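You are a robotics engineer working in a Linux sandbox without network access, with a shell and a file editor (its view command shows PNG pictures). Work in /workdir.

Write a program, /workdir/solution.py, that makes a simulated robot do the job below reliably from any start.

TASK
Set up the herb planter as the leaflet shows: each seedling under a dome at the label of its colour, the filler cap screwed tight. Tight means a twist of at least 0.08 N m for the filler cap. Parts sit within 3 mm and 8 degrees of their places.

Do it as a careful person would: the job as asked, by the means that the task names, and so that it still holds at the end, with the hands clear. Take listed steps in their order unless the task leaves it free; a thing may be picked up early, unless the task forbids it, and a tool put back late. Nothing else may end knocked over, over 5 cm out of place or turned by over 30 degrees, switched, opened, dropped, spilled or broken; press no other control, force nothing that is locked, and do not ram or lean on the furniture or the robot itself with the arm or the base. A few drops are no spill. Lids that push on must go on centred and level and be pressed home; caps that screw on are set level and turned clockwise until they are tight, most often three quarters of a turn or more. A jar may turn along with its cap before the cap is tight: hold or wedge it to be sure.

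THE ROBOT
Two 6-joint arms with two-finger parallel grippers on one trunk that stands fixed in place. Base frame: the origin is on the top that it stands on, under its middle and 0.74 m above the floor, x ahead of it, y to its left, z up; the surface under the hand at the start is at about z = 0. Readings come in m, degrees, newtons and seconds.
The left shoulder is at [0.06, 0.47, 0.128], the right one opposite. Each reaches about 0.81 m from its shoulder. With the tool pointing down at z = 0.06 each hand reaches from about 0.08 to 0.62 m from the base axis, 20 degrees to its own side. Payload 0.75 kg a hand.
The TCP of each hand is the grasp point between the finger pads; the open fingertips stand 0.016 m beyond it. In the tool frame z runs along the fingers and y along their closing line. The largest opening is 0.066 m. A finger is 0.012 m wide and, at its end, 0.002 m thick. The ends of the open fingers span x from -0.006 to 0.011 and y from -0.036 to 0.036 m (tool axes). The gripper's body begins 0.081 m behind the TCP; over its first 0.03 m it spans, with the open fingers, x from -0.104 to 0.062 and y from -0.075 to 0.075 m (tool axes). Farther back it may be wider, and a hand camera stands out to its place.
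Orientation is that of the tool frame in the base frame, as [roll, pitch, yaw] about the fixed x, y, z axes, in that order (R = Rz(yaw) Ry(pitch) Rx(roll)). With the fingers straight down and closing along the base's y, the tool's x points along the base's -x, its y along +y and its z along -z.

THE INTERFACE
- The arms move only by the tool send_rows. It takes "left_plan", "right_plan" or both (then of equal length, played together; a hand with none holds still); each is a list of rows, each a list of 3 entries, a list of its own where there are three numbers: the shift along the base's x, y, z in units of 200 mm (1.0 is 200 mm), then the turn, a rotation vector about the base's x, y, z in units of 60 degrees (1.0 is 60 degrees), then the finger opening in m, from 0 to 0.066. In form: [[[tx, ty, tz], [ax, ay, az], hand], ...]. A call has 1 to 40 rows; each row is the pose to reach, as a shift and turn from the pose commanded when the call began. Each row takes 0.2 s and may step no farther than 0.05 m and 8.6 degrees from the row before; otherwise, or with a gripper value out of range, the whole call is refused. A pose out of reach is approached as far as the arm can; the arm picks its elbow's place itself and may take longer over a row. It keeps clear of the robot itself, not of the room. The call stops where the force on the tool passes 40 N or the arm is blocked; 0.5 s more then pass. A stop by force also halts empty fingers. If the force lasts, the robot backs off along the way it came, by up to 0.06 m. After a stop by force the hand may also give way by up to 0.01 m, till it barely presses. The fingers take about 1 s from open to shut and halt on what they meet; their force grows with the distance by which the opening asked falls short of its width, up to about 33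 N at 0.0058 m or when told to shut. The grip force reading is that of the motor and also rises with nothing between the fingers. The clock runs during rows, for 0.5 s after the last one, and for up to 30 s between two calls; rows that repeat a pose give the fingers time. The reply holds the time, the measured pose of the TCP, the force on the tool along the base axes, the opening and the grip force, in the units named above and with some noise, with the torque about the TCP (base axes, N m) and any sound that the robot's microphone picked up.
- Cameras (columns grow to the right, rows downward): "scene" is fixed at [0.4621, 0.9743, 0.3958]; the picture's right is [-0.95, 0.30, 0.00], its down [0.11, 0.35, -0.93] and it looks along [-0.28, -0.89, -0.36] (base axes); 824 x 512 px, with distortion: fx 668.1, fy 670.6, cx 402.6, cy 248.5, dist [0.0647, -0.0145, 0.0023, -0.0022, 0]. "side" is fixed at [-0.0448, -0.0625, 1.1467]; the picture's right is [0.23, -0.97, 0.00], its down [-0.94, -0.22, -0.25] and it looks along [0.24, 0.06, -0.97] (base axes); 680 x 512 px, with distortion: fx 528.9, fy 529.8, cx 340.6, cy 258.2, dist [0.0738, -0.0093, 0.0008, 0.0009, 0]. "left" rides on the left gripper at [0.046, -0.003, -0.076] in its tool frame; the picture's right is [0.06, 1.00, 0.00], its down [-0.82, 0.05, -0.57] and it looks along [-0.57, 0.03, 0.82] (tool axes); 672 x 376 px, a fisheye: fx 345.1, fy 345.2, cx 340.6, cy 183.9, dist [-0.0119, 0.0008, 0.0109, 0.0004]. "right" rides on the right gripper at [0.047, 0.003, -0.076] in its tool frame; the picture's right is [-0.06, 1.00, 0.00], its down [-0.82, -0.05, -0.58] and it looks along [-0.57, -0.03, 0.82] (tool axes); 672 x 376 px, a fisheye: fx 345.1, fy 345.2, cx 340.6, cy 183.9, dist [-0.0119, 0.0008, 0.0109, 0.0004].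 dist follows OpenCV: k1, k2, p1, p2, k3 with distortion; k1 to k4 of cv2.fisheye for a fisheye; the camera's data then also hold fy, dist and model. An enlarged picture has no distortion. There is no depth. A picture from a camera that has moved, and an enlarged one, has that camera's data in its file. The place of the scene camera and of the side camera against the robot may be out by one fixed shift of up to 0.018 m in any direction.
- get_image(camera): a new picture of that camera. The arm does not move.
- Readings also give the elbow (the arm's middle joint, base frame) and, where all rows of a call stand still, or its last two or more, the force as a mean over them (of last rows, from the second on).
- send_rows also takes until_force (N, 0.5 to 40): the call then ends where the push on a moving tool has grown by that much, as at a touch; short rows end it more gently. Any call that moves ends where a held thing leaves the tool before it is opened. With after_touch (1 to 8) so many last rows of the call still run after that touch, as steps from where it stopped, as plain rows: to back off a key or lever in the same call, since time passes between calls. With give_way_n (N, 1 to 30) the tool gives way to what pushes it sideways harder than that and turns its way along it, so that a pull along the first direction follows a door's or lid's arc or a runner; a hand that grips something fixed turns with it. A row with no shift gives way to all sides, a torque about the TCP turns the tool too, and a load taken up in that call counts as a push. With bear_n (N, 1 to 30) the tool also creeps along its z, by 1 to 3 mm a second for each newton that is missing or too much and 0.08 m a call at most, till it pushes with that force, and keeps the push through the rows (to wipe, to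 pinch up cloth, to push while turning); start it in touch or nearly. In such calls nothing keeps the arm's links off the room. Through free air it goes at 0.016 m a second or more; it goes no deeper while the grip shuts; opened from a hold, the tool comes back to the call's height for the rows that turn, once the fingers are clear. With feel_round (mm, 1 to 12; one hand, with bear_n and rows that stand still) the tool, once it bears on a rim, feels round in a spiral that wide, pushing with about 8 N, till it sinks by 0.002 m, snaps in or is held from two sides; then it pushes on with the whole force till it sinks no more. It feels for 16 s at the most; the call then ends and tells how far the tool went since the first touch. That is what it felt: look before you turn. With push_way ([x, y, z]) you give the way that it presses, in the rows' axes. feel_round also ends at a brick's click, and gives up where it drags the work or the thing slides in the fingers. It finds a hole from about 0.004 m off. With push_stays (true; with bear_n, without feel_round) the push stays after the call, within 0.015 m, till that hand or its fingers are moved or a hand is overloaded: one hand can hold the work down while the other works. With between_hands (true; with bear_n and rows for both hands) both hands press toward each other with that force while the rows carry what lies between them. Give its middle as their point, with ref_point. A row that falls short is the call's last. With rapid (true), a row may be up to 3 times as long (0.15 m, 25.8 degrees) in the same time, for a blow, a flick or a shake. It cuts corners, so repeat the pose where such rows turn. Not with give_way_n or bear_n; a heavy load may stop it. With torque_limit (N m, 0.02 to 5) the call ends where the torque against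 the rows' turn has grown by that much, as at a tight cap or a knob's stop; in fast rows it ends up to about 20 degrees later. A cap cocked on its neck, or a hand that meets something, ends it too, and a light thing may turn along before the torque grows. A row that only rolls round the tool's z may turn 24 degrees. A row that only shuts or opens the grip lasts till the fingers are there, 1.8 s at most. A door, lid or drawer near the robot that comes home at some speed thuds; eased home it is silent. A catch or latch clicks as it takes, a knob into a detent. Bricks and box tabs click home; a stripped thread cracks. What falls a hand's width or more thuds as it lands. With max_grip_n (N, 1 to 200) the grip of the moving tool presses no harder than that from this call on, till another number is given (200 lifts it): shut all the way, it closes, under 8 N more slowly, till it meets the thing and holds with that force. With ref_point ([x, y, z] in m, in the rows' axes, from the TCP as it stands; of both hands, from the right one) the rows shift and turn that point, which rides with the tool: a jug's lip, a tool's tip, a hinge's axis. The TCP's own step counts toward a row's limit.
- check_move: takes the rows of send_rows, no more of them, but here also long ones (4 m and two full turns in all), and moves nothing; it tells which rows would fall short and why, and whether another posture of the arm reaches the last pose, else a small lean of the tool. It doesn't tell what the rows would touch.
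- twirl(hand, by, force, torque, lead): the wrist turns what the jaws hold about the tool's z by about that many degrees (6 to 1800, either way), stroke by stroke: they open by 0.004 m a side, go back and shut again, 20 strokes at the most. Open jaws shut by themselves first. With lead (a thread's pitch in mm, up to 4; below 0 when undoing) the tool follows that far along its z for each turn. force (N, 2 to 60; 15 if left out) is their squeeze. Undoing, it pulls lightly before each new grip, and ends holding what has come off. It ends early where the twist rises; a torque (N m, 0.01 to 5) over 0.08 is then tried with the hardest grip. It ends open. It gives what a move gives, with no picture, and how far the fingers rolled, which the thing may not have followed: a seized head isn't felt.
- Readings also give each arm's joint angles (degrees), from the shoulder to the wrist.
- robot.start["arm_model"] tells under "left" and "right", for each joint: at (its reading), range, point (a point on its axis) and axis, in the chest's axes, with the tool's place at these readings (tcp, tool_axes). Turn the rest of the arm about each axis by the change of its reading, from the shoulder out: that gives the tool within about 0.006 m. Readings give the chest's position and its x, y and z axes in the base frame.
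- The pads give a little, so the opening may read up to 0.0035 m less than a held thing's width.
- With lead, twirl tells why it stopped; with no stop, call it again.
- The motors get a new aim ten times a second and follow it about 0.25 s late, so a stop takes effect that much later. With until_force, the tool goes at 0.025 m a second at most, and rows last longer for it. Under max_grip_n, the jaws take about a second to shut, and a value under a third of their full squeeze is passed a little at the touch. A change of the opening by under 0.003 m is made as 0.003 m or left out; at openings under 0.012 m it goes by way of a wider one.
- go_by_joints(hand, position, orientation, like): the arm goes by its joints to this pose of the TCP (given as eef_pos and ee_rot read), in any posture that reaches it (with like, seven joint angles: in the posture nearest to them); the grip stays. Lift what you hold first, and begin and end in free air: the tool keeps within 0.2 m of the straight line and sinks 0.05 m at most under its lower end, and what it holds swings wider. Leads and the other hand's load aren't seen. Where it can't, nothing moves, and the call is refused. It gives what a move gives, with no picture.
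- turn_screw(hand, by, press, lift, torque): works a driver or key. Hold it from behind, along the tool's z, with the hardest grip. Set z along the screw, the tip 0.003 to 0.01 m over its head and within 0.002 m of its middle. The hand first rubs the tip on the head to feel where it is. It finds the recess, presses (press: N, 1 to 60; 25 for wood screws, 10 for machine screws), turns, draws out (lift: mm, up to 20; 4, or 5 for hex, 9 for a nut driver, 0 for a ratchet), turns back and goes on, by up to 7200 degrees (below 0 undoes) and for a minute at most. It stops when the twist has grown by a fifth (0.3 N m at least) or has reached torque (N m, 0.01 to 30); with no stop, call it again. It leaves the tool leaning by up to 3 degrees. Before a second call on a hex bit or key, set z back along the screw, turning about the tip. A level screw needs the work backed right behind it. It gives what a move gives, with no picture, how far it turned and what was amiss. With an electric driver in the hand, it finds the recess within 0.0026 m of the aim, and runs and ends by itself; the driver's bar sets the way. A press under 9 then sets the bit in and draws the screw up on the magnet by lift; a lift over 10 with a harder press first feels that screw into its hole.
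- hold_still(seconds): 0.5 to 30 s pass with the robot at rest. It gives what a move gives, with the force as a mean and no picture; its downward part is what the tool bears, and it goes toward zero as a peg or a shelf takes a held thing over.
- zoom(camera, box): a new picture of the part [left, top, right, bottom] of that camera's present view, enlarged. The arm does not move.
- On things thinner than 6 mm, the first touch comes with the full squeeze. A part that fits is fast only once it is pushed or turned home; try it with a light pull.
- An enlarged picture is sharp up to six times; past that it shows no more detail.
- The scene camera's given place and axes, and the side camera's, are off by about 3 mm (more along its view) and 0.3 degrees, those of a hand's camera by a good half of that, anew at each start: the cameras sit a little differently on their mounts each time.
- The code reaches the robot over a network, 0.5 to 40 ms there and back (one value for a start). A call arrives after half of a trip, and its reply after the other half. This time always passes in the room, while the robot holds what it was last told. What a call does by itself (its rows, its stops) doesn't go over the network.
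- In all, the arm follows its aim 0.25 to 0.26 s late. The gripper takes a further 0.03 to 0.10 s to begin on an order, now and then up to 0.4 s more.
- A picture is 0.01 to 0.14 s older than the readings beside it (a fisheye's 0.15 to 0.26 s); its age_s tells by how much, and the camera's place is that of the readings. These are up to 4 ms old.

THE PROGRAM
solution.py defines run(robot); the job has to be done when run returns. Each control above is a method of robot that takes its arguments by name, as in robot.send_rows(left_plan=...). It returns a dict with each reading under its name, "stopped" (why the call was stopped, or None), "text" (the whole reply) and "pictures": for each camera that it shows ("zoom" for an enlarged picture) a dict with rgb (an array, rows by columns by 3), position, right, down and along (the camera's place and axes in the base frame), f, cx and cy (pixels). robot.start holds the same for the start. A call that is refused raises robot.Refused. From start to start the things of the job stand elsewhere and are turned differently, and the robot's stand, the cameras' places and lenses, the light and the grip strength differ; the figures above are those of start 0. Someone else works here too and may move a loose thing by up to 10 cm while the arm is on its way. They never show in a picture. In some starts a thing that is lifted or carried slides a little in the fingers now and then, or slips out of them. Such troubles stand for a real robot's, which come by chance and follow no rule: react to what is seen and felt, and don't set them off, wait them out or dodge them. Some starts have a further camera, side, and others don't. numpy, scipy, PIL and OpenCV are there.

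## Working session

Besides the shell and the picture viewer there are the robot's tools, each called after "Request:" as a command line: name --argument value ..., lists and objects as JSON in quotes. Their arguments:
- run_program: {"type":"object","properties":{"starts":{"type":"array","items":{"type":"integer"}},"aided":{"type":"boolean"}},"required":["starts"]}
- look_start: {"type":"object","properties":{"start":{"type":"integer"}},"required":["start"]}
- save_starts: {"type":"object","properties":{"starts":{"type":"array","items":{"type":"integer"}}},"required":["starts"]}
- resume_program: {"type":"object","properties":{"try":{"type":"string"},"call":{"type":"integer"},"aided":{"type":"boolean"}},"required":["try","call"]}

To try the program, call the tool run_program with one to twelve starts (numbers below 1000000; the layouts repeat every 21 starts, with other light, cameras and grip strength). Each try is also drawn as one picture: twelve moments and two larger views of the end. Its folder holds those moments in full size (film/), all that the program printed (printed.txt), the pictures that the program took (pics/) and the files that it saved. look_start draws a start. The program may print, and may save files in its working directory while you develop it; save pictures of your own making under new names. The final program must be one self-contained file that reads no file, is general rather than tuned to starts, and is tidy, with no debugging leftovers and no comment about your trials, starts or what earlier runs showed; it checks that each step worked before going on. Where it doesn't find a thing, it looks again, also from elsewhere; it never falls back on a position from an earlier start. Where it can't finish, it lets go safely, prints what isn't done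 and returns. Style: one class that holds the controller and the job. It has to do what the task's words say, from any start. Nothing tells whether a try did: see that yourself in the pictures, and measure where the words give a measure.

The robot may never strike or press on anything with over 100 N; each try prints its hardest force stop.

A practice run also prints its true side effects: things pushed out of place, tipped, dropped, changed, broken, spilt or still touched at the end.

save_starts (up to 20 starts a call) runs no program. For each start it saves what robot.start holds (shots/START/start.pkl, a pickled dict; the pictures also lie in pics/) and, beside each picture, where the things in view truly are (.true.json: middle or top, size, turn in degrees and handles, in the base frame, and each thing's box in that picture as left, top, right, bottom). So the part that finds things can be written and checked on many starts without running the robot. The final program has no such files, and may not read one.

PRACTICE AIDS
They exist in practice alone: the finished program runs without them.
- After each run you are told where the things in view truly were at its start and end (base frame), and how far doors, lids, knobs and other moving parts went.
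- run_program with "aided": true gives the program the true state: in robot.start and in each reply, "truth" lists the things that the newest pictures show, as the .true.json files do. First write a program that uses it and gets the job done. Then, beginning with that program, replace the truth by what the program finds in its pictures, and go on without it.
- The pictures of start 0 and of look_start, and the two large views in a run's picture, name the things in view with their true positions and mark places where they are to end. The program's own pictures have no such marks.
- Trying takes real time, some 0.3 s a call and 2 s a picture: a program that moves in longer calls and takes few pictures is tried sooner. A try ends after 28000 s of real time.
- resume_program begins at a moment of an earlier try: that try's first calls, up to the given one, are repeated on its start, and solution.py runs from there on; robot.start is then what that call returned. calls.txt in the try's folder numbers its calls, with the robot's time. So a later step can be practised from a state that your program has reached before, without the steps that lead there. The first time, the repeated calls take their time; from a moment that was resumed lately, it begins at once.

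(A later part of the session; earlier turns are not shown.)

```bash
cd /workdir; cat src/f_planter.py
```

```text
class Planter:
    """The controller and the job.

    All that is known is kept as a tree of frames (arm bases, hands, cameras, things) with one covariance, so
    that each picture corrects both the things' places and the arms' own errors. A step that goes wrong raises
    RuntimeError; the job then looks again and tries anew.
    """

    def __init__(self, robot):
        self.robot, self.nodes, self.cov, self.arms = robot, {}, np.zeros((0, 0)), {}
        self.floor, self.labels, self.suspects = 0.18, None, set()
        self.fixtures = [(MAST, np.eye(4))]
        for hand in HANDS:
            shoulder = frame(robot.start["chest position"] + np.array([0.06, 0.47 * SIDE[hand], 0]))
            mount = inv(read_frame(robot.start, hand)) @ camera_frame(robot.start["pictures"][hand])
            self.arms[hand] = dict(shoulder=shoulder, mount=mount, q=np.zeros(6), error=np.zeros(18), lag=LAG.copy(),
                                   opening=WIDE_OPEN, gain=np.ones(3), holds=None)
            self.fixtures.append((ARM_BASE, frame(shoulder[:3, 3] * [1, 1, 0])))
            self.add(hand + " base", "table", shoulder, spread((8, 2.5, 2), (0.15, 0.3, 0.01)))
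            self.add(hand, hand + " base", np.eye(4), np.diag(JOINT_ERROR ** 2))
            self.add(hand + " camera", hand, mount, spread(1.9, 0.2))
        self.read(robot.start)
        for arm in self.arms.values():
            arm["aim"] = arm["q"].copy()

    # -------------------------------------------------------------- what is known

    def add(self, name, parent, pose, cov, kind=None):
        """Enters a frame that rides on its parent and is known within cov."""
        if name not in self.nodes:
            size = len(self.cov)
            self.cov = np.pad(self.cov, (0, len(cov)))
            self.nodes[name] = dict(at=slice(size, size + len(cov)), J=np.eye(6))
        node = self.nodes[name]
        node.update(parent=parent, pose=pose, kind=kind, shape=SHAPES.get(kind))
        self.cov[node["at"]] = self.cov[:, node["at"]] = 0
        self.cov[node["at"], node["at"]] = cov

    def place(self, name):
        return np.eye(4) if name == "table" else self.place(self.nodes[name]["parent"]) @ self.nodes[name]["pose"]

    def things(self, *kinds):
        return [name for name, node in self.nodes.items() if node["kind"] and (not kinds or node["kind"] in kinds)]

    def relation(self, a, b):
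        """The pose of b in a's axes, and how it changes with the errors of all frames."""
        T, H = self.place(b), np.zeros((6, len(self.cov)))
        for name, sign in ((a, -1), (b, 1)):
            while name != "table":
                node = self.nodes[name]
                H[:, node["at"]] += sign * adjoint(inv(T) @ self.place(name)) @ node["J"]
                name = node["parent"]
        return inv(self.place(a)) @ T, H

    def attach(self, name, parent):
        """Lets a thing ride on another from now on."""
        node = self.nodes[name]
        node["pose"], H = self.relation(parent, name)
        node["parent"] = parent
        self.cov[node["at"]] = H @ self.cov
        self.cov[:, node["at"]] = self.cov @ H.T

    def loosen(self, name, cov):
        at = self.nodes[name]["at"]
        self.cov[at, at] += cov

    def correct(self, change):
        for name, node in self.nodes.items():
            if name in self.arms:
                self.arms[name]["error"] += change[node["at"]]
                self.pose_hand(name)
            else:
                node["pose"] = node["pose"] @ step(change[node["at"]])

    def observe(self, a, b, info, vector):
        """Takes in a measurement of b's motion against a, given as information matrix and vector."""
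        before, total = self.relation(a, b)[0], np.zeros(len(self.cov))
        for _ in range(3):
            T, H = self.relation(a, b)
            gain = self.cov @ H.T @ np.linalg.inv(np.eye(6) + info @ H @ self.cov @ H.T)
            change = gain @ (vector - info @ (motion(before, T) - H @ total)) - total
            self.correct(change)
            total += change
            if np.abs(change).max() < 2e-3:
                break
        self.cov -= gain @ info @ H @ self.cov
        self.cov = (self.cov + self.cov.T) / 2

    def constrain(self, a, b, rows, offsets, deviations):
        """Takes in that b's motion against a, along each of rows, is about that offset."""
        weighted = np.array(rows, float).T / np.square(deviations)
        self.observe(a, b, weighted @ rows, weighted @ offsets)

    def doubt(self, a, b):
        """The standard deviation of b's origin against a, across b's z."""
        H = self.relation(a, b)[1][:2]
        return np.sqrt(np.linalg.eigvalsh(H @ self.cov @ H.T)[-1])

    def pose_hand(self, hand):
        arm, node = self.arms[hand], self.nodes[hand]
        offset, sag, play = arm["error"].reshape(3, 6)
        arm["bias"] = offset + sag * arm["lever"] + play
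        node["pose"], J = forward(arm["q"] + arm["bias"])
        node["J"] = np.hstack([J, J * arm["lever"], J])

    def read(self, reply):
        """Takes in the readings; what was known of a joint's play fades as the joint turns."""
        for hand, arm in self.arms.items():
            arm["tool"] = read_frame(reply, hand)
            q = inverse(inv(arm["shoulder"]) @ arm["tool"])
            kept = np.exp(-np.maximum(np.abs(q - arm["q"]) - 0.1 * DEG, 0) / (4 * DEG))
            at = np.arange(12, 18) + self.nodes[hand]["at"].start
            self.cov[at] *= kept[:, None]
            self.cov[:, at] *= kept
            self.cov[at, at] += (1 - kept ** 2) * JOINT_ERROR[12:] ** 2
            arm["error"][12:] *= kept
            arm.update(q=q, lever=leverage(q), width=reply[hand + "_grip_width"])
            self.pose_hand(hand)

    # -------------------------------------------------------------- room to move

    def posture(self, hand, tools):
        """The joint readings at which the tool truly is at these frames."""
        return inverse(inv(self.place(hand + " base")) @ tools) - self.arms[hand]["bias"]

    def body(self, hand, q):
        """The frames of upper arm, forearm and tool at these joint readings."""
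        frames = links(q + self.arms[hand]["bias"])
        return [self.place(hand + " base") @ frames[k] for k in (1, 2, -1)]

    def arm_shapes(self, hand):
        upper, fore, tool = self.body(hand, self.arms[hand]["q"])
        fingers = [(finger, tool @ T) for finger, T in finger_frames(self.arms[hand]["width"])]
        return [(LINK, upper), (LINK, fore), (PALM, tool)] + fingers

    def standing(self, without=()):
        return [(self.nodes[name]["shape"], self.place(name)) for name in self.things() if name not in without]

    def obstacles(self, hand, without=()):
        return self.standing((self.arms[hand]["holds"], *without)) + self.fixtures + self.arm_shapes(OTHER[hand])

    def room(self, hand, q):
        """How near the arm, with what it holds, comes to anything at each of these postures."""
        arm = self.arms[hand]
        points = hand_points(arm["width"])
        if arm["holds"]:
            node = self.nodes[arm["holds"]]
            points = np.vstack([points, apply(node["pose"], node["shape"]["points"])])
        _, fore, tool = self.body(hand, q)
        points = np.concatenate([carried(tool, points), carried(fore, LINK["points"])], -2)
        return np.minimum(clearance(points, self.obstacles(hand)), points[..., 2].min(-1) - self.floor)

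    def route(self, hand, goal):
        """The postures to pass on the way to goal, and the least room on that way."""
        start, best = self.arms[hand]["q"], None
        first, last = self.room(hand, np.array([start, goal]))
        for height, radius in ((None, 0), (0.25, 1), (0.32, 1), (0.39, 1), (0.32, 0.36), (0.45, 0.33), (0.45, 0.22)):
            corners = [start, goal]
            if height:
                corners[1:1] = raised(start, height, radius), raised(goal, height, radius)
            path = np.vstack([np.linspace(a, b, 2 + int(np.abs(b - a) @ SWING / 0.02))
                              for a, b in zip(corners, corners[1:])])
            gone = np.r_[0, np.cumsum(np.abs(np.diff(path, axis=0)) @ SWING)]
            wanted = np.minimum(np.minimum(first + 0.15 * gone, last + 0.15 * (gone[-1] - gone)) - 0.003, 0.025)
            spare = (self.room(hand, path) - wanted).min()
            if best is None or spare > best[1]:
                best = corners[1:], spare
            if spare >= 0:
                break
        return best

    # -------------------------------------------------------------- moving

    def call(self, control, **arguments):
        try:
            reply = getattr(self.robot, control)(**arguments)
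        except self.robot.Refused as refusal:
            raise RuntimeError(f"{control} was refused: {refusal}") from None
        if "left_eef_pos" in reply:
            self.read(reply)
        return reply

    def send(self, hand, aims, hold=0, **options):
        """Commands joint angles one after the other, as rows of the tool's poses."""
        arm, tools = self.arms[hand], []
        for before, aim in zip([arm["aim"], *aims], aims):
            d = motion(*links(np.array([before, aim]))[-1])
            count = int(max(np.linalg.norm(d[:3]) / 0.042, np.linalg.norm(d[3:]) / (7.8 * DEG))) + 1
            tools += [(q, links(q)[-1]) for q in np.linspace(before, aim, count + 1)[1:]]
        tools += tools[-1:] * hold
        while tools:
            origin, rows = links(arm["aim"])[-1], []
            while tools and len(rows) < 40:
                turn = rotvec(tools[0][1][:3, :3] @ origin[:3, :3].T)
                if np.linalg.norm(turn) > 160 * DEG:
                    break
                arm["aim"], T = tools.pop(0)
                rows.append([((T - origin)[:3, 3] / 0.2).tolist(), (turn / (60 * DEG)).tolist(), arm["opening"]])
            reply = self.call("send_rows", **{hand + "_plan": rows}, **options)
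            if reply["stopped"] or "out of reach" in reply["text"]:
                arm["aim"] = arm["q"].copy()
                raise RuntimeError(f"the {hand} arm was stopped: {reply['stopped'] or 'out of reach'}")

    def follow(self, hand, path, hold=1, free=True):
        """Moves through postures, leading each joint by its lag; in free air it learns that lag."""
        arm, aims, joints = self.arms[hand], [], np.arange(6)
        aim, start = arm["aim"], arm["q"]
        reached, way, led = start, np.zeros(6, int), np.zeros(6, bool)
        for q in path:
            turning = np.abs(q - reached) > 0.025 * DEG
            way, reached = np.where(turning, q > reached, way), np.where(turning, q, reached)
            aim, led = np.where(turning, q + arm["lag"][way, joints], aim), led | turning
            aims.append(aim)
        self.send(hand, aims, hold)
        if free:
            short = np.clip(reached - arm["q"], -0.6 * DEG, 0.6 * DEG) * led
            arm["lag"][way, joints] += short
            arm["lag"][1 - way, joints] += short * (np.abs(reached - start) > 5 * DEG)

    def travel(self, hand, goal):
        """Goes to a posture, over and round what is in the way."""
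        corners, spare = self.route(hand, goal)
        if spare < -0.012:
            raise RuntimeError(f"no free way for the {hand} arm")
        path, last = [], self.arms[hand]["q"]
        for corner in corners:
            turn = np.abs(corner - last)
            if turn.max() > 0.02 * DEG or corner is corners[-1]:
                path += [last + (corner - last) * share for share in eased(max(turn @ SWING / 0.05, turn.max() / (7 * DEG)))]
                last = corner
        self.follow(hand, path)

    def steer(self, hand, goal, free=True, stride=0.012):
        """Takes the tool straight to a frame nearby; returns the shift that is still missing."""
        start = self.place(hand)
        d = motion(start, goal)
        shares = eased(max(np.linalg.norm(d[:3]) / stride, np.linalg.norm(d[3:]) / (5 * DEG)))
        self.follow(hand, self.posture(hand, np.array([start @ step(d * share) for share in shares])), 2, free)
        return goal[:3, 3] - self.place(hand)[:3, 3]

    def settle(self, hand, goal, tolerance, tip=(0, 0, 0)):
        """Steers to a frame till a point that rides on the tool is that near its place."""
        for _ in range(4):
            if np.linalg.norm(apply(goal, tip) - apply(self.place(hand), tip)) < tolerance:
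                break
            self.steer(hand, goal)

    def relax(self, hand):
        """Takes the push off the joints without moving them."""
        self.send(hand, [self.arms[hand]["q"] + self.arms[hand]["lag"].mean(0)])

    def grip(self, hand, opening, **options):
        self.arms[hand]["opening"] = float(opening)
        self.send(hand, [self.arms[hand]["aim"]], 1, **options)

    def park(self, hand):
        home = self.posture(hand, frame([0.28, 0.44 * SIDE[hand], 0.3], tool_axes(0)))
        if np.abs(home - self.arms[hand]["q"]).max() > 8 * DEG:
            self.travel(hand, home)

    # -------------------------------------------------------------- looking

    def look(self, hand, point=None, span=0.1):
        """A picture of the hand's camera; with a point, an enlarged one of that much around it."""
        arm = self.arms[hand]
        if point is None:
            picture = self.call("get_image", camera=hand)["pictures"][hand]
            gain = table_gain(picture["rgb"])
            arm["gain"] = arm["gain"] if gain is None else gain
        else:
            lens = self.robot.start["pictures"][hand]
            point, size = apply(inv(self.place(hand + " camera")), point), np.array(lens["rgb"].shape[1::-1])
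            half = np.clip(span / 2 * lens["f"] / np.linalg.norm(point), 45, 180)
            middle = np.clip(project(lens, point), half, size - half)
            box = [int(value) for value in (*(middle - half), *(middle + half))]
            picture = self.call("zoom", camera=hand, box=box)["pictures"]["zoom"]
        return dict(rgb=(picture["rgb"] * arm["gain"]).astype(np.float32), lens=picture, maps={}, hand=hand,
                    blur=1.0 if point is None else 1.5, turn=inv(camera_frame(picture)) @ arm["tool"] @ arm["mount"])

    def eye(self, view):
        return self.place(view["hand"] + " camera") @ inv(view["turn"])

    def in_sight(self, view, things):
        """Of things (shape, place), those that a view may show, with their poses in its axes."""
        into, lens, near = inv(self.eye(view)), view["lens"], []
        field = np.hypot(lens["cx"], lens["cy"]) / lens["f"]
        for model, T in things:
            middle = apply(into @ T, model["middle"])
            distance = np.linalg.norm(middle)
            if distance < model["radius"] or np.arccos(middle[2] / distance) < field + np.arcsin(model["radius"] / distance):
                near.append((model, into @ T))
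        return near

    def robot_shapes(self, view):
        return self.fixtures + self.arm_shapes(OTHER[view["hand"]]) + self.arm_shapes(view["hand"])[-2:]

    def measure(self, view, name, leeway):
        """Fits a thing in a view, allowing for that much more than is known of its place."""
        T, H = self.relation(view["hand"] + " camera", name)
        others = self.in_sight(view, self.standing([name]) + self.robot_shapes(view))
        known = H @ self.cov @ H.T
        found = fit(view, self.nodes[name]["shape"], view["turn"] @ T, known + leeway, others)
        if found is None or found["edges"]["weight"].sum() < 14:
            return None
        soften = np.linalg.inv(np.eye(6) + 0.12 * found["info"] @ spread(0.15, 0.08)) * 0.12
        info, vector = soften @ found["info"], soften @ found["vector"]
        surprise = vector @ (np.linalg.solve(info + np.linalg.inv(spread(40, 30)), vector)
                             - np.linalg.solve(np.eye(6) + known @ info, known @ vector))
        return dict(found, info=info, vector=vector, surprise=surprise,
                    good=found["share"] > CUES[self.nodes[name]["kind"]][3])

    def track(self, view, name, leeway=None):
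        """Corrects a thing's place from a view: True if it is seen, False if it is not where it should show, and
        None if the view does not show that place. With leeway it may have moved by that much."""
        found = self.measure(view, name, spread(0.4, 0.3))
        if found and leeway is not None:
            farther = self.measure(view, name, leeway)
            if farther and farther["share"] > found["share"] + 0.08:
                found = farther
        if not found or not found["good"]:
            return found and False
        if found["surprise"] > 22:
            if leeway is None:
                return False
            self.loosen(name, leeway)
        self.observe(view["hand"] + " camera", name, found["info"], found["vector"])
        return True

    def find_tips(self, view):
        """Corrects the camera's place on the hand from the open fingertips."""
        T, H = self.relation(view["hand"] + " camera", view["hand"])
        found = fit(view, TIPS, view["turn"] @ T, H @ self.cov @ H.T + spread(0.3, 0.05))
        if found and found["share"] > 0.75:
            soften = np.linalg.inv(np.eye(6) + 0.3 * found["info"] @ spread((0.3, 0.2, 0.5), 0.2)) * 0.3
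            self.observe(view["hand"] + " camera", view["hand"], soften @ found["info"], soften @ found["vector"])

    def viewpoint(self, hand, point, distance, slant=25 * DEG, bearing=None, about=()):
        """A posture from which the camera sees a point past all things but those that the look is about, as near
        to that distance, that slant from upright and that bearing as it can; with its cost."""
        yaws, slants, distances = [a.ravel() for a in np.meshgrid(
            np.arange(24) * 15 * DEG, np.arange(-35, 76, 10) * DEG, distance * np.array([0.8, 1, 1.25, 1.6, 2.1]))]
        sights = np.stack([np.sin(slants) * np.cos(yaws), np.sin(slants) * np.sin(yaws), -np.cos(slants)], 1)
        eyes = point - sights * distances[:, None]
        tools = joint(2, yaws) @ joint(1, SIGHT - slants) @ frame(R=tool_axes(0))
        tools[:, :3, 3] = eyes - tools[:, :3, :3] @ self.nodes[hand + " camera"]["pose"][:3, 3]
        q = self.posture(hand, tools)
        cost = (strain(q) + 4 * np.log(distances / distance) ** 2 + ((np.abs(slants) - slant) / (25 * DEG)) ** 2
                + 0.6 * np.abs(q - self.arms[hand]["q"]) @ SWING)
        if bearing is not None:
            cost += 2 * np.sin(yaws - bearing) ** 2
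        order = np.argsort(cost)[:np.isfinite(cost).sum()]
        screens = self.obstacles(hand, about)
        for some in np.array_split(order, len(order) // 25 + 1) if len(order) else ():
            lines = eyes[some, None] + (point - eyes[some, None]) * np.linspace(0, 0.9, 30)[:, None]
            for k in some[(self.room(hand, q[some]) > 0.03) & (clearance(lines, screens) > 0.008)][:4]:
                if self.route(hand, q[k])[1] > -0.005:
                    return q[k], cost[k]
        return None, np.inf

    def inspect(self, hands, point, distance, **wishes):
        """A picture of a point by whichever of these hands has the better view."""
        views = {hand: self.viewpoint(hand, np.array(point, float), distance, **wishes) for hand in hands}
        hand = min(views, key=lambda hand: views[hand][1])
        if views[hand][0] is None:
            raise RuntimeError("no place to look from")
        self.arms[hand]["opening"] = WIDE_OPEN
        self.travel(hand, views[hand][0])
        return self.look(hand)

    # -------------------------------------------------------------- planning

    def grip_costs(self, hand, name, poses, careful):
        """The cost of each grip, and the best turn for it, on a part at each of these poses."""
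        model, how = self.nodes[name]["shape"], HANDLING[self.nodes[name]["kind"]]
        tools = poses[:, None, None] @ how["turns"] @ how["grips"][:, None]
        above = tools.copy()
        above[..., 2, 3] += max(how["rise"], how["hover"])
        q = self.posture(hand, tools)
        slant = np.arccos(np.clip(-tools[..., 2, 2], -1, 1))
        cost = strain(q) + 0.5 * strain(self.posture(hand, above)) + (slant / (40 * DEG)) ** 2
        cost += 0.1 * np.abs(q[..., 5]) + 0.3 * (tools[..., 2, 0] < -0.1)
        for k, pose in enumerate(poses) if careful else ():
            able = np.isfinite(cost[k])
            if able.any():
                others = self.standing([name]) + self.fixtures
                fingers = carried(tools[k][able], hand_points(how["opening"])[len(PALM["points"]):])
                rest = np.concatenate([carried(tools[k][able], PALM["points"]),
                                       carried(self.body(hand, q[k][able])[1], LINK["points"])], 1)
                cost[k][able] += crowding(fingers, others, 0.3 * MM, 6 * MM)
                cost[k][able] += crowding(rest, others + [(model, pose)], 5 * MM, 25 * MM)
        return cost.min(-1), cost.argmin(-1)

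    def free_spots(self, name):
        """Poses on the table where a part could be put down."""
        node = self.nodes[name]
        yaws = np.arange(0, 360, 15) * DEG if node["kind"] in SYMMETRY else [0]
        spots = np.array([frame([x, y, 0], yaw=yaw) for x in np.arange(0.08, 0.58, 0.03)
                          for y in np.arange(-0.45, 0.46, 0.03) for yaw in yaws])
        points = node["shape"]["points"]
        points = points[np.unique((points / 0.025).round(), axis=0, return_index=True)[1]]
        return spots[clearance(carried(spots, points), self.standing([name]) + self.fixtures) > 0.02]

    def plan(self, name, goal):
        """How to take a part to its goal, or else to a spot on the table from where it can be taken there: cost,
        hand, grip, the turns at both ends and that spot."""
        ends = {hand: self.grip_costs(hand, name, np.array([self.place(name), goal]), True) for hand in HANDS}
        best = min((dict(cost=cost[:, grip].sum(), hand=hand, grip=grip, turns=turn[:, grip], spot=None)
                    for hand, (cost, turn) in ends.items() for grip in range(cost.shape[1])), key=lambda way: way["cost"])
        if best["cost"] < RELAY_COST + 1:
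            return best
        spots = self.free_spots(name)

        def legs(poses, careful):
            costs = [self.grip_costs(hand, name, poses, careful) for hand in HANDS]
            totals = np.array([cost[:, None] + ends[hand][0] for hand, (cost, _) in zip(HANDS, costs)])
            return totals.min((0, 3)).sum(1) + RELAY_COST, totals[:, 0, 0], [turn[0] for _, turn in costs]

        hopes = legs(spots, False)[0] if len(spots) else []
        for k in np.argsort(hopes)[:60]:
            if hopes[k] > best["cost"] - 0.3:
                break
            (cost,), first, turns = legs(spots[k:k + 1], True)
            if cost < best["cost"]:
                side, grip = np.unravel_index(first.argmin(), first.shape)
                best = dict(cost=cost, hand=HANDS[side], grip=grip, spot=spots[k],
                            turns=(ends[HANDS[side]][1][0, grip], turns[side][grip]))
        return best
```

```bash
cd /workdir; cat src/g_job.py
```

```text
    # -------------------------------------------------------------- finding things

    def review(self, view):
        """Corrects the places of all things in a view, and notes those that are not where they should show."""
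        shown = [model for model, _ in self.in_sight(view, self.standing())]
        for name in self.things():
            node = self.nodes[name]
            if node["kind"] == "leaflet" or node["parent"] in HANDS or not any(node["shape"] is model for model in shown):
                continue
            if np.linalg.norm(self.place(name)[:3, 3] - self.eye(view)[:3, 3]) < 0.5:
                seen = self.track(view, name)
                if seen:
                    self.suspects.discard(name)

    def candidates(self, view, kind):
        """Fits of a thing at the patches of its colour in a view, with the best fit for each patch."""
        model, (colour, _, width, needed), eye = SHAPES[kind], CUES[kind], self.eye(view)
        alike = [(other, T) for other, T in self.standing() if other is SHAPES["leaflet"] or colour in other["colours"]]
        others = self.in_sight(view, self.standing() + self.robot_shapes(view))
        H = self.relation("table", view["hand"] + " camera")[1][3:]
        skew_view = np.sqrt(np.trace(H @ self.cov @ H.T) / 3) / DEG + 0.3
        count = SYMMETRY.get(kind, 36)
        for spot in cue_spots(view, eye, kind, self.in_sight(view, alike + self.robot_shapes(view))):
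            poses = [frame([*spot[:2], 0], yaw=yaw * DEG) @ frame(-model["middle"] * [1, 1, 0])
                     for yaw in range(0, 360 // count, 10)]
            ranked = sweep(view, eye, model, poses, model["radius"] * 0.9 if width > 20 else 0.03)
            fits = []
            for score, T in ranked[:4 if count == 1 else 2]:
                if score > 0.25:
                    leeway = spread((6, 6, 2 + 4 * skew_view), (skew_view, skew_view, 4 if count < 36 else 0.01))
                    fits.append(fit(view, model, inv(eye) @ T, leeway, others))
            fits = [found for found in fits if found and found["share"] > needed + 0.05 and found["shown"] > 0.55]
            if fits:
                yield max(fits, key=lambda found: found["share"] * found["length"])

    def search(self, view, names):
        """Looks in a view for those of these things that are not found yet."""
        for name in names:
            kind = name.split()[0]
            for found in self.candidates(view, kind) if name not in self.things() else ():
                T = self.eye(view) @ found["pose"]
                level = frame([*T[:2, 3], 0.002 if kind in HERBS else 0], yaw=heading(T))
                inner = apply(level, SHAPES[kind]["middle"] + (SHAPES[kind]["corners"] - SHAPES[kind]["middle"]) * 0.6)
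                taken = self.standing(["leaflet", *(["tray"] if kind in HERBS else HERBS if kind == "tray" else [])])
                if clearance(inner, taken + self.fixtures) < 0 or kind in HERBS and band_colour(view, found["pose"]) != kind:
                    continue
                self.add(name, "table", level, spread((80, 80, 2.5 if kind in HERBS else 0.2),
                                                      (0.15, 0.15, 20 if kind in SYMMETRY else 0.01)), kind)
                self.constrain(view["hand"] + " camera", name, np.eye(6), motion(level, T), [4 * MM] * 3 + [2 * DEG] * 3)
                self.track(view, name)
                break

    def find_leaflet(self, view):
        """The leaflet stands behind the deck; its place matters only for keeping clear of it."""
        eye, model = self.eye(view), SHAPES["leaflet"]
        poses = [frame([0.55, 0, 0], yaw=yaw * DEG) for yaw in range(-102, -77, 3)]
        others = self.in_sight(view, self.standing(["leaflet"]) + self.robot_shapes(view))
        found = fit(view, model, inv(eye) @ sweep(view, eye, model, poses, 0.13)[0][1],
                    spread((10, 8, 1), (0.5, 0.5, 2)), others)
        if found and found["length"] > self.nodes["leaflet"].get("length", 60) and found["share"] > CUES["leaflet"][3]:
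            T = eye @ found["pose"]
            self.nodes["leaflet"].update(pose=frame([*T[:2, 3], 0], yaw=heading(T)), length=found["length"])

    def find_sleeve(self, view):
        """Turns the tank's frame so that its sleeve is where the deck's small hole will be."""
        shares = []
        for side in (1, -1):
            self.add("sleeve", "tank", seat(np.multiply(STEM_HOLE, side), 0), spread((0.2, 0.2, 0.05), 0.01), "sleeve")
            found = self.measure(view, "sleeve", spread((1, 1, 0.3), 0.1))
            shares.append(found["share"] if found else 0)
        self.nodes["sleeve"].update(pose=seat(STEM_HOLE, 0), kind=None)
        if max(shares) > 0.7 and min(shares) < 0.5:
            if shares[1] > shares[0]:
                self.turn_frame("tank", np.pi)
            self.nodes["sleeve"]["kind"] = "sleeve"

    def turn_frame(self, name, angle):
        node, A = self.nodes[name], adjoint(frame(yaw=-angle))
        node["pose"] = node["pose"] @ frame(yaw=angle)
        self.cov[node["at"]] = A @ self.cov[node["at"]]
        self.cov[:, node["at"]] = self.cov[:, node["at"]] @ A.T

    def find_post(self, view):
        """The post stands in the middle of its stand, one way or the other."""
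        shares = []
        for yaw in (0, np.pi / 2):
            self.add("post", "stand", frame([0, 0, 4 * MM], yaw=yaw), spread((0.5, 0.5, 0.3), (0.8, 0.8, 2)), "post")
            found = self.measure(view, "post", spread(0.3, 0.3))
            shares.append(found["share"] if found and found["shown"] > 0.6 else 0)
        self.nodes["post"].update(pose=frame([0, 0, 4 * MM], yaw=np.argmax(shares) * np.pi / 2), kind=None)
        if max(shares) > 0.65 and min(shares) < max(shares) - 0.15:
            self.nodes["post"]["kind"] = "post"

    def read_labels(self, view):
        """The labels' colours along the deck."""
        pose = inv(self.eye(view)) @ self.place("deck")
        across = np.stack(np.meshgrid(np.arange(-24, 25, 2), np.arange(-59, -47, 2), 14), -1).reshape(-1, 3)
        pixels = project(view["lens"], apply(pose, (across + np.array([[[x, 0, 0]] for x, _ in HOLES])) * MM))
        votes = np.array([(sample(colour_map(view, COLOUR_ID[herb]), pixels) > 0.5).mean(1) for herb in HERBS])
        if sorted(votes.argmax(0)) == [0, 1, 2] and votes.max(0).min() > 0.2:
            self.labels = [HERBS[k] for k in votes.argmax(0)]
            self.nodes["deck"]["shape"] = deck_shape(self.labels)

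    def take_in(self, view):
        """Learns all that a view tells about things that are known and things that are still missing."""
        self.review(view)
        self.search(view, ["deck"])
        if "deck" not in self.things():
            return
        if not self.labels:
            self.read_labels(view)
        self.search(view, ["tank"])
        if "tank" in self.things() and "sleeve" not in self.things():
            self.find_sleeve(view)

    def survey(self):
        """Finds every part; the views of the planter, from several sides, also show the arms' errors."""
        self.add("leaflet", "table", frame([0.5, 0, 0], yaw=-np.pi / 2), spread(0.01, 0.01), "leaflet")
        for hand in HANDS:
            self.park(hand)
        for hand in HANDS:
            for x, distance, slant, bearing in ((0.43, 0.4, 20, 0), (0.25, 0.36, 10, 0), (0.36, 0.36, 35, 90), (0.33, 0.34, 25, -45)):
                view = self.inspect([hand], (x, 0, 0.01), distance, slant=slant * DEG, bearing=bearing * SIDE[hand] * DEG)
                self.find_tips(view)
                self.take_in(view)
                if x > 0.4 and "deck" in self.things():
                    self.find_leaflet(view)
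            for x, y in ((0.4, 0.36), (0.26, 0.3), (0.12, 0.26), (0.54, 0.4), (0.38, 0.56)):
                view = self.inspect([hand], (x, y * SIDE[hand], 0.03), 0.34, bearing=0)
                self.take_in(view)
                self.search(view, LOOSE)
                if "stand" in self.things() and "post" not in self.things():
                    self.find_post(view)
            self.park(hand)
        self.floor = 0.0

    # -------------------------------------------------------------- handling

    def confirm(self, view, name):
        """Makes sure of a thing's place in a close view."""
        if not self.track(view, name, NUDGE):
            self.suspects.add(name)
            raise RuntimeError(f"the {name} is not where it was")
        self.review(view)

    def pick(self, hand, name, hold):
        """Grips a part, with the tool at frame hold in the part's axes, and lifts it free."""
        arm, node = self.arms[hand], self.nodes[name]
        how, planned = HANDLING[node["kind"]], self.place(name)
        arm["opening"] = WIDE_OPEN
        self.travel(hand, self.posture(hand, moved(planned @ hold, UP * how["hover"])))
        self.confirm(self.look(hand), name)
        if np.linalg.norm(motion(planned, self.place(name))[:3]) > 0.012:
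            raise RuntimeError(f"the {name} was moved")
        arm["opening"] = how["opening"]
        self.steer(hand, moved(self.place(name) @ hold, UP * 0.012))
        self.confirm(self.look(hand), name)
        self.steer(hand, moved(self.place(name) @ hold, UP * 0.004))
        if self.steer(hand, self.place(name) @ hold, free=False)[2] < -0.003:
            raise RuntimeError(f"the fingers met something at the {name}")
        self.grip(hand, 0, max_grip_n=how["force"])
        if not -0.005 < arm["width"] - how["width"] < 0.002:
            raise RuntimeError(f"the {name} is not in the grip")
        self.attach(name, hand)
        arm["holds"] = name
        self.loosen(name, spread((0.6, 2, 0.4), (1.5, 1.5, 2 if node["kind"] in SYMMETRY else 0.01)))
        closing = node["pose"][1, :3]
        rows = [np.r_[closing, np.cross(how["point"], closing)], np.r_[0, 0, 0, np.cross(UP, closing)]]
        offsets = [-apply(node["pose"], how["point"])[1], -closing[2]]
        if node["kind"] in SYMMETRY:
            rows, offsets = rows + [np.r_[0, 0, 0, np.cross([1, 0, 0], closing)]], offsets + [-closing[0]]
        self.constrain(hand, name, rows, offsets, [0.4 * MM, 1 * DEG, 0.7 * DEG][:len(rows)])
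        self.steer(hand, moved(self.place(hand), UP * how["rise"]))

    def watch(self, hand, name, parent):
        """Lets the other hand look at a held part and its seat from the side."""
        foot = self.place(name)[:3, 3]
        view = self.inspect([OTHER[hand]], foot, 0.2, slant=55 * DEG, about=[name, parent])
        self.review(view)
        view = self.look(OTHER[hand], foot, 0.11)
        self.review(view)
        self.track(view, name, SLIP)

    def put(self, hand, name, parent, home):
        """Sets the held part down at frame home in its parent's axes, and lets go."""
        arm, node = self.arms[hand], self.nodes[name]
        how = HANDLING[node["kind"]]
        entry = 0 if parent == "table" else how["entry"]

        def tool_at(height):
            return self.place(parent) @ moved(home, UP * height) @ inv(node["pose"])

        def line_up(height):
            self.settle(hand, tool_at(height), 0.6 * MM, node["pose"][:3, 3])
            view = self.look(hand)
            self.review(view)
            self.track(view, name, SLIP)

        self.travel(hand, self.posture(hand, tool_at(how["rise"])))
        self.loosen(name, spread(0.3, (0.5, 0.5, 0.01)))
        line_up(how["rise"])
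        self.steer(hand, tool_at(entry + 0.012))
        line_up(entry + 0.008)
        if parent != "table" and self.doubt(parent, name) > how["slack"] / 3:
            self.watch(hand, name, parent)
        self.steer(hand, tool_at(entry + 0.005))
        self.steer(hand, tool_at(entry + 0.0025))
        for height in [entry - 0.005] * (entry > 0.012) + [0.003] * (entry > 0.005) + [-0.001, -0.004, -0.007]:
            self.steer(hand, tool_at(height), free=False)
            reached = motion(self.place(parent) @ home, self.place(name))[2]
            self.note("lower", name, height, reached)
            if reached > height + 0.002:
                break
        if reached > 0.005:
            self.steer(hand, tool_at(how["rise"]))
            raise RuntimeError(f"the {name} does not go home")
        self.relax(hand)
        self.grip(hand, how["opening"])
        arm["holds"] = None
        if parent == "table":
            T = self.place(name)
            self.add(name, parent, frame([*T[:2, 3], 0], yaw=heading(T)),
                     spread((2, 2, 0.2), (0.15, 0.15, 1.5 if node["kind"] in SYMMETRY else 0.01)), node["kind"])
        else:
            self.attach(name, parent)
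            self.loosen(name, spread((1, 1, 2), (2, 2, 1 if node["kind"] in SYMMETRY else 0.01)))
            self.constrain(parent, name, np.eye(6), motion(node["pose"], home), [0.8 * MM, 0.8 * MM, 2 * MM] + [1 * DEG] * 3)
        self.steer(hand, moved(self.place(hand), UP * how["hover"]))
        arm["opening"] = WIDE_OPEN
        self.grip(hand, WIDE_OPEN)
        self.confirm(self.look(hand), name)

    def note(self, *facts):
        pass

    def recover(self):
        """Brings both hands into free air after a step went wrong."""
        for hand, arm in self.arms.items():
            name = arm["holds"]
            if name and arm["width"] < HANDLING[self.nodes[name]["kind"]]["width"] - 0.005:
                self.attach(name, "table")
                self.suspects.add(name)
                arm["holds"] = None
            if not arm["holds"] and arm["opening"] == 0:
                self.grip(hand, WIDE_OPEN)
            if self.room(hand, arm["q"]) < 0.012:
                self.steer(hand, moved(self.place(hand), UP * 0.04))

    def install(self, name, parent, home):
        """Takes a part to its seat, by way of the table where need be."""
        how = HANDLING[self.nodes[name]["kind"]]
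        for _ in range(3):
            way = self.plan(name, self.place(parent) @ home)
            if not np.isfinite(way["cost"]):
                raise RuntimeError(f"no way to bring the {name} to its place")
            hand, (first, last) = way["hand"], how["turns"][list(way["turns"])]
            self.park(OTHER[hand])
            self.pick(hand, name, first @ how["grips"][way["grip"]])
            if way["spot"] is None:
                self.put(hand, name, parent, home @ last @ inv(first))
                self.turn_frame(name, heading(first @ inv(last)))
                return
            self.put(hand, name, "table", way["spot"] @ last @ inv(first))

    def screw_cap(self):
        how = HANDLING["cap"]
        upright = len(how["grips"]) // 2
        costs = {hand: self.grip_costs(hand, "cap", self.place("cap")[None], True) for hand in HANDS}
        hand = min(HANDS, key=lambda hand: costs[hand][0][0, upright])
        hold = how["turns"][costs[hand][1][0, upright]] @ frame([0, 0, 0.02], tool_axes(0))
        self.park(OTHER[hand])
        self.travel(hand, self.posture(hand, moved(self.place("cap") @ hold, UP * how["hover"])))
        self.confirm(self.look(hand), "cap")
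        self.arms[hand]["opening"] = 0.044
        for height in (0.012, 0.004, 0):
            self.steer(hand, moved(self.place("cap") @ hold, UP * height))
        reply = self.call("twirl", hand=hand, by=720, force=15, torque=0.15, lead=3)
        self.note(reply["text"])
        self.arms[hand]["aim"] = self.arms[hand]["q"].copy()
        self.steer(hand, moved(self.place(hand), UP * how["hover"]))
        self.grip(hand, WIDE_OPEN)
        self.loosen("cap", spread((0.5, 0.5, 3), (1, 1, 0.01)))
        self.confirm(self.look(hand), "cap")

    def steps(self):
        yield "float", "tank", seat(STEM_HOLE, 4)
        yield "deck", "tank", seat((0, 0), 64)
        yield "cap", "deck", seat(NECK, 17)
        for k in range(3):
            yield f"cup {k + 1}", "deck", seat(HOLES[k], -22)
        for k in range(3):
            yield self.labels[k], f"cup {k + 1}", seat((0, 0), 3)
        for k in range(3):
            yield f"dome {k + 1}", f"cup {k + 1}", seat((0, 0), 39)
        yield "post", "deck", seat(SOCKET, 14)
        yield "hood", "post", seat((0, 0), 134)


def run(robot):
    Planter(robot).run()
```

```bash
cd /workdir; ls runs runs/008_start0; sed -n 150,260p runs/008_start0/dev.txt | cut -c1-230
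```

```text
runs:
002_start0
003_start0
004_start5
005_start0
006_start0
006_start12
006_start8
007_start0
007_start16
008_start0
008_start4
008_start9

runs/008_start0:
calls.txt
dev.txt
film
film.png
log.pkl
pics
printed.txt
solution.py
state_0044.pkl
state_0074.pkl
state_0105.pkl
state_0173.pkl
state_0201.pkl
v
  64   166   177 doubt tank float 0.30
  65   168   179 steer right free miss [-0.26 -1.20 -1.66] rot [ 0.27  0.36 -0.05] z 125.2 lag [ 0.05  0.46 -0.35 -0.14  0.47  0.08]
  66   169   180 steer right free miss [-0.87  1.01 -0.87] rot [-0.03 -0.04  0.06] z 122.7 lag [ 0.33  0.58 -0.37 -0.22  0.34  0.32]
  67   170   181 steer right touch miss [ 0.04 -0.36 -0.79] rot [-0.02  0.06 -0.07] z 115.2 lag [ 0.30  0.60 -0.25 -0.12  0.26  0.22]
  67   170   181 lower float 0.0250 0.0258
  68   172   182 steer right touch miss [ 0.02 -0.37 -1.40] rot [-0.06  0.16  0.16] z 93.2 lag [ 0.28  0.71 -0.30 -0.11  0.31  0.19]
  68   172   182 lower float 0.0030 0.0044
  69   173   184 steer right touch miss [-1.20 -1.66 -5.13] rot [-0.16  0.76  0.05] z 89.2 lag [-0.03  1.00 -0.04 -0.07  0.36  0.36]
  69   173   184 lower float -0.0010 0.0041
  71   175   185 grip right 0.0298 width 29.9
  72   177   187 steer right free miss [-0.12  0.86  0.89] rot [-0.07 -0.53  0.07] z 136.1 lag [ 0.19 -1.64 -0.85 -0.14  0.32  0.35]
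  73   179   188 grip right 0.0660 width 65.8
  74   179   190 look right  tcp [257.65 -46.29 135.58]
  74   179   190     float   True sh 1.00 len  20 shown 0.52 chi  0.6 d [ 0.07  0.52  0.82] [ 0.37  0.01  0.00] err [ 5.95  2.64 -2.35] tilt 0.2/0
  74   179   190     deck    True sh 0.93 len 201 shown 0.68 chi  1.2 d [ 0.13  0.36 -0.29] [ 0.24  0.07 -0.01] err [ 5.31  3.85  3.14] tilt 0.0/0 yaw 0.9
  74   179   190     tank    True sh 1.00 len 117 shown 0.56 chi  0.9 d [ 0.28 -0.07  0.24] [-0.03  0.13  0.02] err [ 5.50  1.68  0.06] tilt 0.0/0 yaw 0.8
  74   179   190     sleeve  True sh 0.75 len  22 shown 0.84 chi  0.3 d [ 0.08 -0.15  0.02] [ 0.05  0.02 -0.00] 
  74   179   190     float   True sh 1.00 len  20 shown 0.52 chi  0.4 d [ 0.01  0.31  0.67] [ 0.24 -0.09 -0.00] err [ 5.84  2.77 -2.22] tilt 0.2/0
  74   179   191 DONE float [-1.11  0.16  2.30] [{'name': 'level float', 'centre': [0.25, -0.052, 0.053], 'size': [0.024, 0.024, 0.089], 'yaw': 111.0, 'tilt': 0, 'foot_top_z': [0.008, 0.097]}]
  74   179   191 STATE float 74
  74   179   191 PLAN deck left lean 0.0000 cost 0.1 None
  75   187   195 travel right miss [-0.42  0.80  1.27  0.36 -0.47 -0.44] lag [-0.47 -0.84  1.11  0.17 -0.15 -0.09]
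  76   196   199 travel left miss [-0.45  0.04 -0.88  0.69  0.26 -0.56] lag [-0.30  0.37 -1.40  0.56  0.40  0.06]
  77   196   202 look left  tcp [ 432.86   68.42   75.85]
  77   196   202     deck    True sh 0.95 len 337 shown 0.51 chi  1.5 d [-0.59  0.13 -0.64] [-0.01  0.13 -0.07] err [ 5.44  3.82  3.12] tilt 0.0/0 yaw 0.9
  77   196   202     deck    True sh 0.96 len 337 shown 0.51 chi  0.1 d [-0.05  0.02  0.01] [ 0.01  0.02 -0.04] err [ 5.46  3.82  3.12] tilt 0.0/0 yaw 0.9
  77   196   202     tank    True sh 1.00 len  23 shown 0.09 chi  3.6 d [ 0.00  0.33 -0.40] [-0.15 -0.02 -0.02] err [ 5.57  1.66  0.02] tilt 0.1/0 yaw 0.8
  77   196   202     cap     True sh 1.00 len  22 shown 0.83 chi  0.6 d [-0.11 -0.54  0.25] [ 0.09 -0.05 -0.00] err [ 7.43  3.59  0.02] tilt 0.0/0
  77   196   203     dome 3  True sh 1.00 len  16 shown 0.27 chi  0.2 d [ 0.40  0.27 -0.18] [ 0.02  0.04  0.00] err [ 7.23  3.12 -0.51] tilt 0.0/0
  78   198   204 steer left free miss [ 1.21 -0.21  0.24] rot [-0.05  0.09  0.24] z 46.9 lag [-0.26  0.65 -1.17  0.58  0.72 -0.19]
  79   198   208 look left  tcp [ 432.09   65.48   46.71]
  79   198   208     deck    True sh 0.94 len 301 shown 0.44 chi  0.7 d [ 0.01  0.21 -0.06] [-0.02  0.04 -0.03] err [ 5.29  3.86  3.16] tilt 0.0/0 yaw 0.9
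  79   198   208     deck    True sh 0.94 len 301 shown 0.44 chi  0.2 d [-0.01  0.05 -0.01] [-0.03  0.03 -0.02] err [ 5.30  3.86  3.16] tilt 0.0/0 yaw 0.9
  79   198   208     tank    True sh 1.00 len  23 shown 0.09 chi  1.2 d [ 0.00  0.15 -0.21] [-0.09 -0.01 -0.01] err [ 5.54  1.71 -0.01] tilt 0.1/0 yaw 0.8
  80   199   209 steer left free miss [ 0.40 -0.12 -0.41] rot [-0.05 -0.20 -0.15] z 39.0 lag [ 0.07  0.61 -1.00  0.48  0.41 -0.02]
  81   200   210 steer left touch miss [ 0.19  0.40  0.72] rot [-0.25  0.10  0.03] z 35.0 lag [ 0.02  0.44 -0.82  0.46  0.29 -0.25]
  82   202   211 grip left 0.0000 width 25.5
  83   204   214 steer left free miss [ 2.40 -3.03 18.07] rot [-1.55 -1.72 -0.01] z 79.1 lag [-0.02 -2.28 -1.35  0.43  0.42 -0.22]
  84   210   220 travel left miss [ 0.06 -1.04  1.23  0.10  0.01  0.11] lag [-0.20 -2.13  0.01  0.58  0.08  0.09]
  85   211   222 steer left free miss [-1.86  3.13 -0.25] rot [ 0.11  0.31 -0.25] z 143.3 lag [ 0.07 -2.20  0.17  0.65  0.08 -0.23]
  86   212   223 steer left free miss [-0.76  0.14 -0.47] rot [ 0.32 -0.09 -0.35] z 143.3 lag [-0.14 -2.22  0.09  0.33  0.05 -0.34]
  87   213   224 steer left free miss [ 0.14  0.15 -0.36] rot [ 0.12  0.01  0.15] z 143.3 lag [ 0.14 -2.15  0.09  0.10  0.09 -0.11]
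  88   213   227 look left  tcp [ 267.24   69.19  143.62]
  88   213   227     dome 3  True sh 0.93 len  14 shown 0.24 chi  0.1 d [-0.23 -0.32  0.23] [-0.02  0.00 -0.01] err [ 7.07  2.97 -0.51] tilt 0.0/0
  88   213   227     deck    True sh 0.86 len 182 shown 0.29 chi  2.9 d [-0.08 -0.82  0.30] [ 0.22 -0.32 -0.09] err [ 4.74  1.65  3.67] tilt 0.4/0 yaw 0.8
  89   215   229 steer left free miss [ 1.06 -1.24  0.27] rot [-0.09  0.22  0.05] z 132.8 lag [ 0.10  0.41 -0.58  0.29  0.49 -0.25]
  90   216   230 steer left free miss [ 0.76 -0.61  1.38] rot [-0.28 -0.18  0.05] z 128.8 lag [-0.16  0.32 -0.89  0.48  0.42 -0.23]
  91   217   232 steer left free miss [ 0.66 -0.82  0.37] rot [-0.28 -0.18  0.05] z 128.8 lag [-0.18 -2.23 -0.94  0.63  0.19 -0.25]
  92   218   233 steer left free miss [-0.85 -0.94 -0.83] rot [ 0.22 -0.07 -0.05] z 128.8 lag [-0.21 -2.06 -1.01  0.40  0.15 -0.28]
  93   220   234 steer left free miss [-0.65 -0.13  0.27] rot [ 0.12 -0.08 -0.05] z 128.8 lag [-0.23  0.27 -0.98  0.15  0.17 -0.15]
  94   220   236 look left  tcp [ 268.86   69.27  128.55]
  94   220   236     dome 3  True sh 0.91 len  20 shown 0.33 chi  0.2 d [ 0.09  0.32 -0.28] [ 0.01 -0.05  0.00] err [ 7.13  3.04 -0.51] tilt 0.0/0
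  94   220   236     deck    True sh 0.87 len 185 shown 0.29 chi  0.9 d [ 0.00  0.02 -0.23] [ 0.02 -0.04  0.04] err [ 5.34  1.79  2.81] tilt 0.1/0 yaw 0.7
  94   220   236 doubt tank deck 0.49
  95   221   238 steer left free miss [ 0.83  1.32 -0.70] rot [-0.17  0.36  0.05] z 125.9 lag [-0.18  0.30 -0.42  0.48  0.27 -0.11]
  96   222   239 steer left free miss [-0.37  0.03 -0.10] rot [ 0.04 -0.04 -0.04] z 123.4 lag [ 0.09  0.26 -0.33  0.35  0.22 -0.17]
  97   223   240 steer left touch miss [-0.16 -0.72 -0.19] rot [ 0.04 -0.04  0.04] z 115.9 lag [ 0.06  0.36 -0.46  0.43  0.22 -0.13]
  97   223   240 lower deck 0.0180 0.0182
  98   224   242 steer left touch miss [ 0.35  0.29 -0.76] rot [ 0.13 -0.04 -0.08] z 100.9 lag [-0.11  0.30 -0.25  0.35  0.13 -0.08]
  98   224   242 lower deck 0.0030 0.0037
  99   226   243 steer left touch miss [ 0.65  0.01 -1.05] rot [ 0.03  0.06  0.01] z 96.9 lag [ 0.16  0.42 -0.37  0.49  0.17 -0.17]
  99   226   243 lower deck -0.0010 0.0000
 100   227   244 steer left touch miss [ 0.65  0.02 -4.05] rot [ 0.13  0.07  0.02] z 93.9 lag [ 0.20  0.62 -0.10  0.40 -0.26 -0.10]
 100   227   244 lower deck -0.0040 -0.0000
 102   230   247 grip left 0.0480 width 48.4
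 103   232   248 steer left free miss [-0.17  0.05 -4.05] rot [ 0.30  0.49  0.08] z 144.0 lag [-0.06 -1.73 -0.96  0.40  0.48 -0.22]
 104   233   249 grip left 0.0660 width 66.1
 105   233   251 look left  tcp [ 267.95   68.67  149.94]
 105   233   251     deck    True sh 0.93 len 246 shown 0.40 chi  0.1 d [-0.11 -0.15  0.14] [-0.01  0.03 -0.04] err [ 5.34  1.74  3.31] tilt 0.1/0 yaw 0.7
 105   233   251     deck    True sh 0.94 len 246 shown 0.40 chi  0.0 d [-0.01 -0.01  0.01] [ 0.00  0.00 -0.00] err [ 5.33  1.75  3.32] tilt 0.1/0 yaw 0.7
 105   233   251     cap     True sh 1.00 len  23 shown 1.00 chi  0.5 d [ 0.16 -0.16 -0.21] [ 0.15  0.04  0.01] err [ 7.38  3.54  0.03] tilt 0.0/0
 105   233   251     dome 1  True sh 0.94 len  31 shown 0.50 chi  0.1 d [ 0.16  0.12 -0.13] [ 0.01 -0.05 -0.00] err [ 6.59  1.62 -0.52] tilt 0.0/0
 105   233   251     dome 3  True sh 0.93 len  45 shown 0.76 chi  0.1 d [-0.02 -0.18  0.12] [-0.06 -0.04 -0.00] err [ 7.10  2.99 -0.50] tilt 0.0/0
 105   233   251 DONE deck [-0.03 -0.32  0.15] [{'name': 'planter deck', 'centre': [0.218, 0.074, 0.085], 'size': [0.3, 0.13, 0.042], 'yaw': -94.0, 'tilt': 0, 'foot_top_z': [0.064, 0.106]}]
 105   233   251 STATE deck 105
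 105   233   258 PLAN cap right lean 0.0000 cost 2.4 [ 0.08 -0.09]
 106   247   266 travel left miss [ 0.13  0.88  1.01 -0.47 -0.54  0.06] lag [ 0.22 -0.85  0.71  0.04 -0.06 -0.09]
 107   253   269 travel right miss [ 0.45 -0.14 -0.71  0.03  1.28  0.26] lag [ 0.35  1.04 -0.96 -0.11  0.61 -0.10]
 108   253   271 look right  tcp [ 379.07 -193.57   50.40]
 108   253   272     cap     True sh 0.97 len  70 shown 1.00 chi  0.4 d [-0.06 -0.07 -0.17] [ 0.14 -0.05 -0.00] err [ 7.35  3.50  0.03] tilt 0.0/0
 108   253   272     cap     True sh 0.97 len  70 shown 1.00 chi  0.3 d [ 0.02  0.03 -0.06] [ 0.15 -0.06 -0.00] err [ 7.36  3.50  0.02] tilt 0.0/0
 108   253   272     dome 3  True sh 0.95 len  60 shown 0.36 chi  0.4 d [ 0.22 -0.06 -0.02] [-0.05 -0.18 -0.00] err [ 7.14  2.93 -0.49] tilt 0.0/0
 109   255   273 steer right free miss [ 3.79  2.17  4.76] rot [-0.16 -0.53  0.07] z 32.0 lag [ 0.14  0.97 -0.51  0.11  0.42 -0.08]
 110   255   275 look right  tcp [ 372.97 -193.19   27.26]
 110   255   275     cap     True sh 0.94 len  81 shown 1.00 chi  1.6 d [ 0.24  0.17 -0.64] [-0.00  0.06  0.00] err [ 7.39  3.53 -0.02] tilt 0.0/0
 110   255   275     cap     True sh 0.93 len  81 shown 1.00 chi  0.7 d [ 0.15  0.13 -0.36] [-0.03  0.04  0.00] err [ 7.43  3.54 -0.03] tilt 0.0/0
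 110   255   275     dome 3  True sh 1.00 len  39 shown 0.20 chi  0.2 d [ 0.07 -0.09  0.05] [ 0.05  0.04 -0.00] err [ 7.20  2.94 -0.47] tilt 0.0/0
 111   256   276 steer right free miss [ 2.85  2.57  2.63] rot [ 0.18 -0.81  0.14] z 24.0 lag [ 0.04  0.87 -1.26 -0.04  0.13  0.18]
 112   257   276 steer right touch miss [ 0.66 -0.03  1.06] rot [ 0.09 -0.31  0.13] z 20.0 lag [ 0.11  0.66 -1.16  0.09 -0.08  0.06]
 113   259   278 grip right 0.0000 width 33.3
 114   261   280 steer right free miss [-0.65 -0.61 -0.97] rot [-0.04  0.30 -0.00] z 49.0 lag [ 0.11 -1.06 -1.23  0.19  0.59 -0.12]
 115   267   287 travel right miss [ 0.02  0.06 -0.15 -0.25  0.01  0.37] lag [ 0.16  0.93 -0.31 -0.04  0.14  0.24]
 116   269   288 steer right free miss [ 0.08 -0.82  0.01] rot [-0.13  0.14 -0.27] z 49.1 lag [ 0.08  0.88 -1.30  0.11  0.25 -0.19]
 117   270   289 steer right free miss [-0.23 -0.03 -0.47] rot [-0.14  0.04 -0.26] z 49.1 lag [ 0.03 -0.92 -0.31  0.12  0.56 -0.20]
 118   270   291 look right  tcp [ 80.17 -86.00  49.53]
 118   270   291     tank    True sh 1.00 len  24 shown 0.13 chi  0.6 d [-0.40  0.24  0.61] [ 0.03  0.06  0.00] err [ 5.54  1.71  0.02] tilt 0.1/0 yaw 0.8
 118   270   291     dome 1  True sh 0.85 len  52 shown 0.36 chi  0.4 d [ 0.10  0.19  0.18] [ 0.03  0.14  0.00] err [ 6.75  1.80 -0.50] tilt 0.0/0
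 118   270   291     cap     True sh 0.82 len  78 shown 0.99 chi  0.6 d [-0.20  0.21  0.20] [-0.38 -0.25 -0.00] err [ 6.80  0.82  0.19] tilt 0.4/0
 119   272   293 steer right free miss [ 0.56  0.48 -0.52] rot [-0.04  0.24  0.06] z 30.9 lag [-0.06  1.14 -0.60  0.15  0.40 -0.26]
 120   273   295 steer right free miss [ 0.88  0.80  1.28] rot [ 0.23 -0.36  0.13] z 26.9 lag [-0.08  0.93 -1.27 -0.11  0.21  0.00]
 121   274   296 steer right free miss [ 0.27 -0.01  0.10] rot [ 0.13  0.04  0.13] z 26.9 lag [-0.03 -0.92 -0.64 -0.06  0.27  0.07]
 122   274   298 look right  tcp [ 80.01 -86.08  26.80]
 122   274   298     dome 1  True sh 0.92 len  48 shown 0.27 chi  1.0 d [-0.11 -0.14 -0.42] [-0.13 -0.09 -0.00] err [ 6.64  1.73 -0.51] tilt 0.0/0
 122   274   298     cap     True sh 0.88 len  78 shown 0.94 chi  9.4 d [-0.77 -0.09 -0.01] [-0.13 -0.15 -0.00] err [ 6.55  0.75  0.02] tilt 0.1/0
 123   276   300 steer right free miss [ 0.12 -0.53 -0.94] rot [ 0.02  0.19 -0.16] z 23.9 lag [-0.08  1.05 -0.62 -0.08  0.31 -0.08]
 124   277   301 steer right free miss [-0.10  0.19  0.77] rot [ 0.02 -0.31 -0.17] z 21.4 lag [-0.06  0.83 -0.45 -0.05  0.06 -0.15]
 125   278   302 steer right touch miss [-0.02 -0.30 -1.35] rot [ 0.02 -0.21 -0.18] z 17.9 lag [-0.08  0.83 -0.13 -0.06 -0.47 -0.33]
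 125   278   302 lower cap -0.0010 0.0004
 126   279   303 steer right touch miss [-0.67 -1.90 -3.65] rot [-0.01  0.30  0.02] z 14.9 lag [ 0.01  1.11 -0.03 -0.08 -0.35 -0.05]
 126   279   303 lower cap -0.0040 -0.0004
 128   281   305 grip right 0.0552 width 55.4
```

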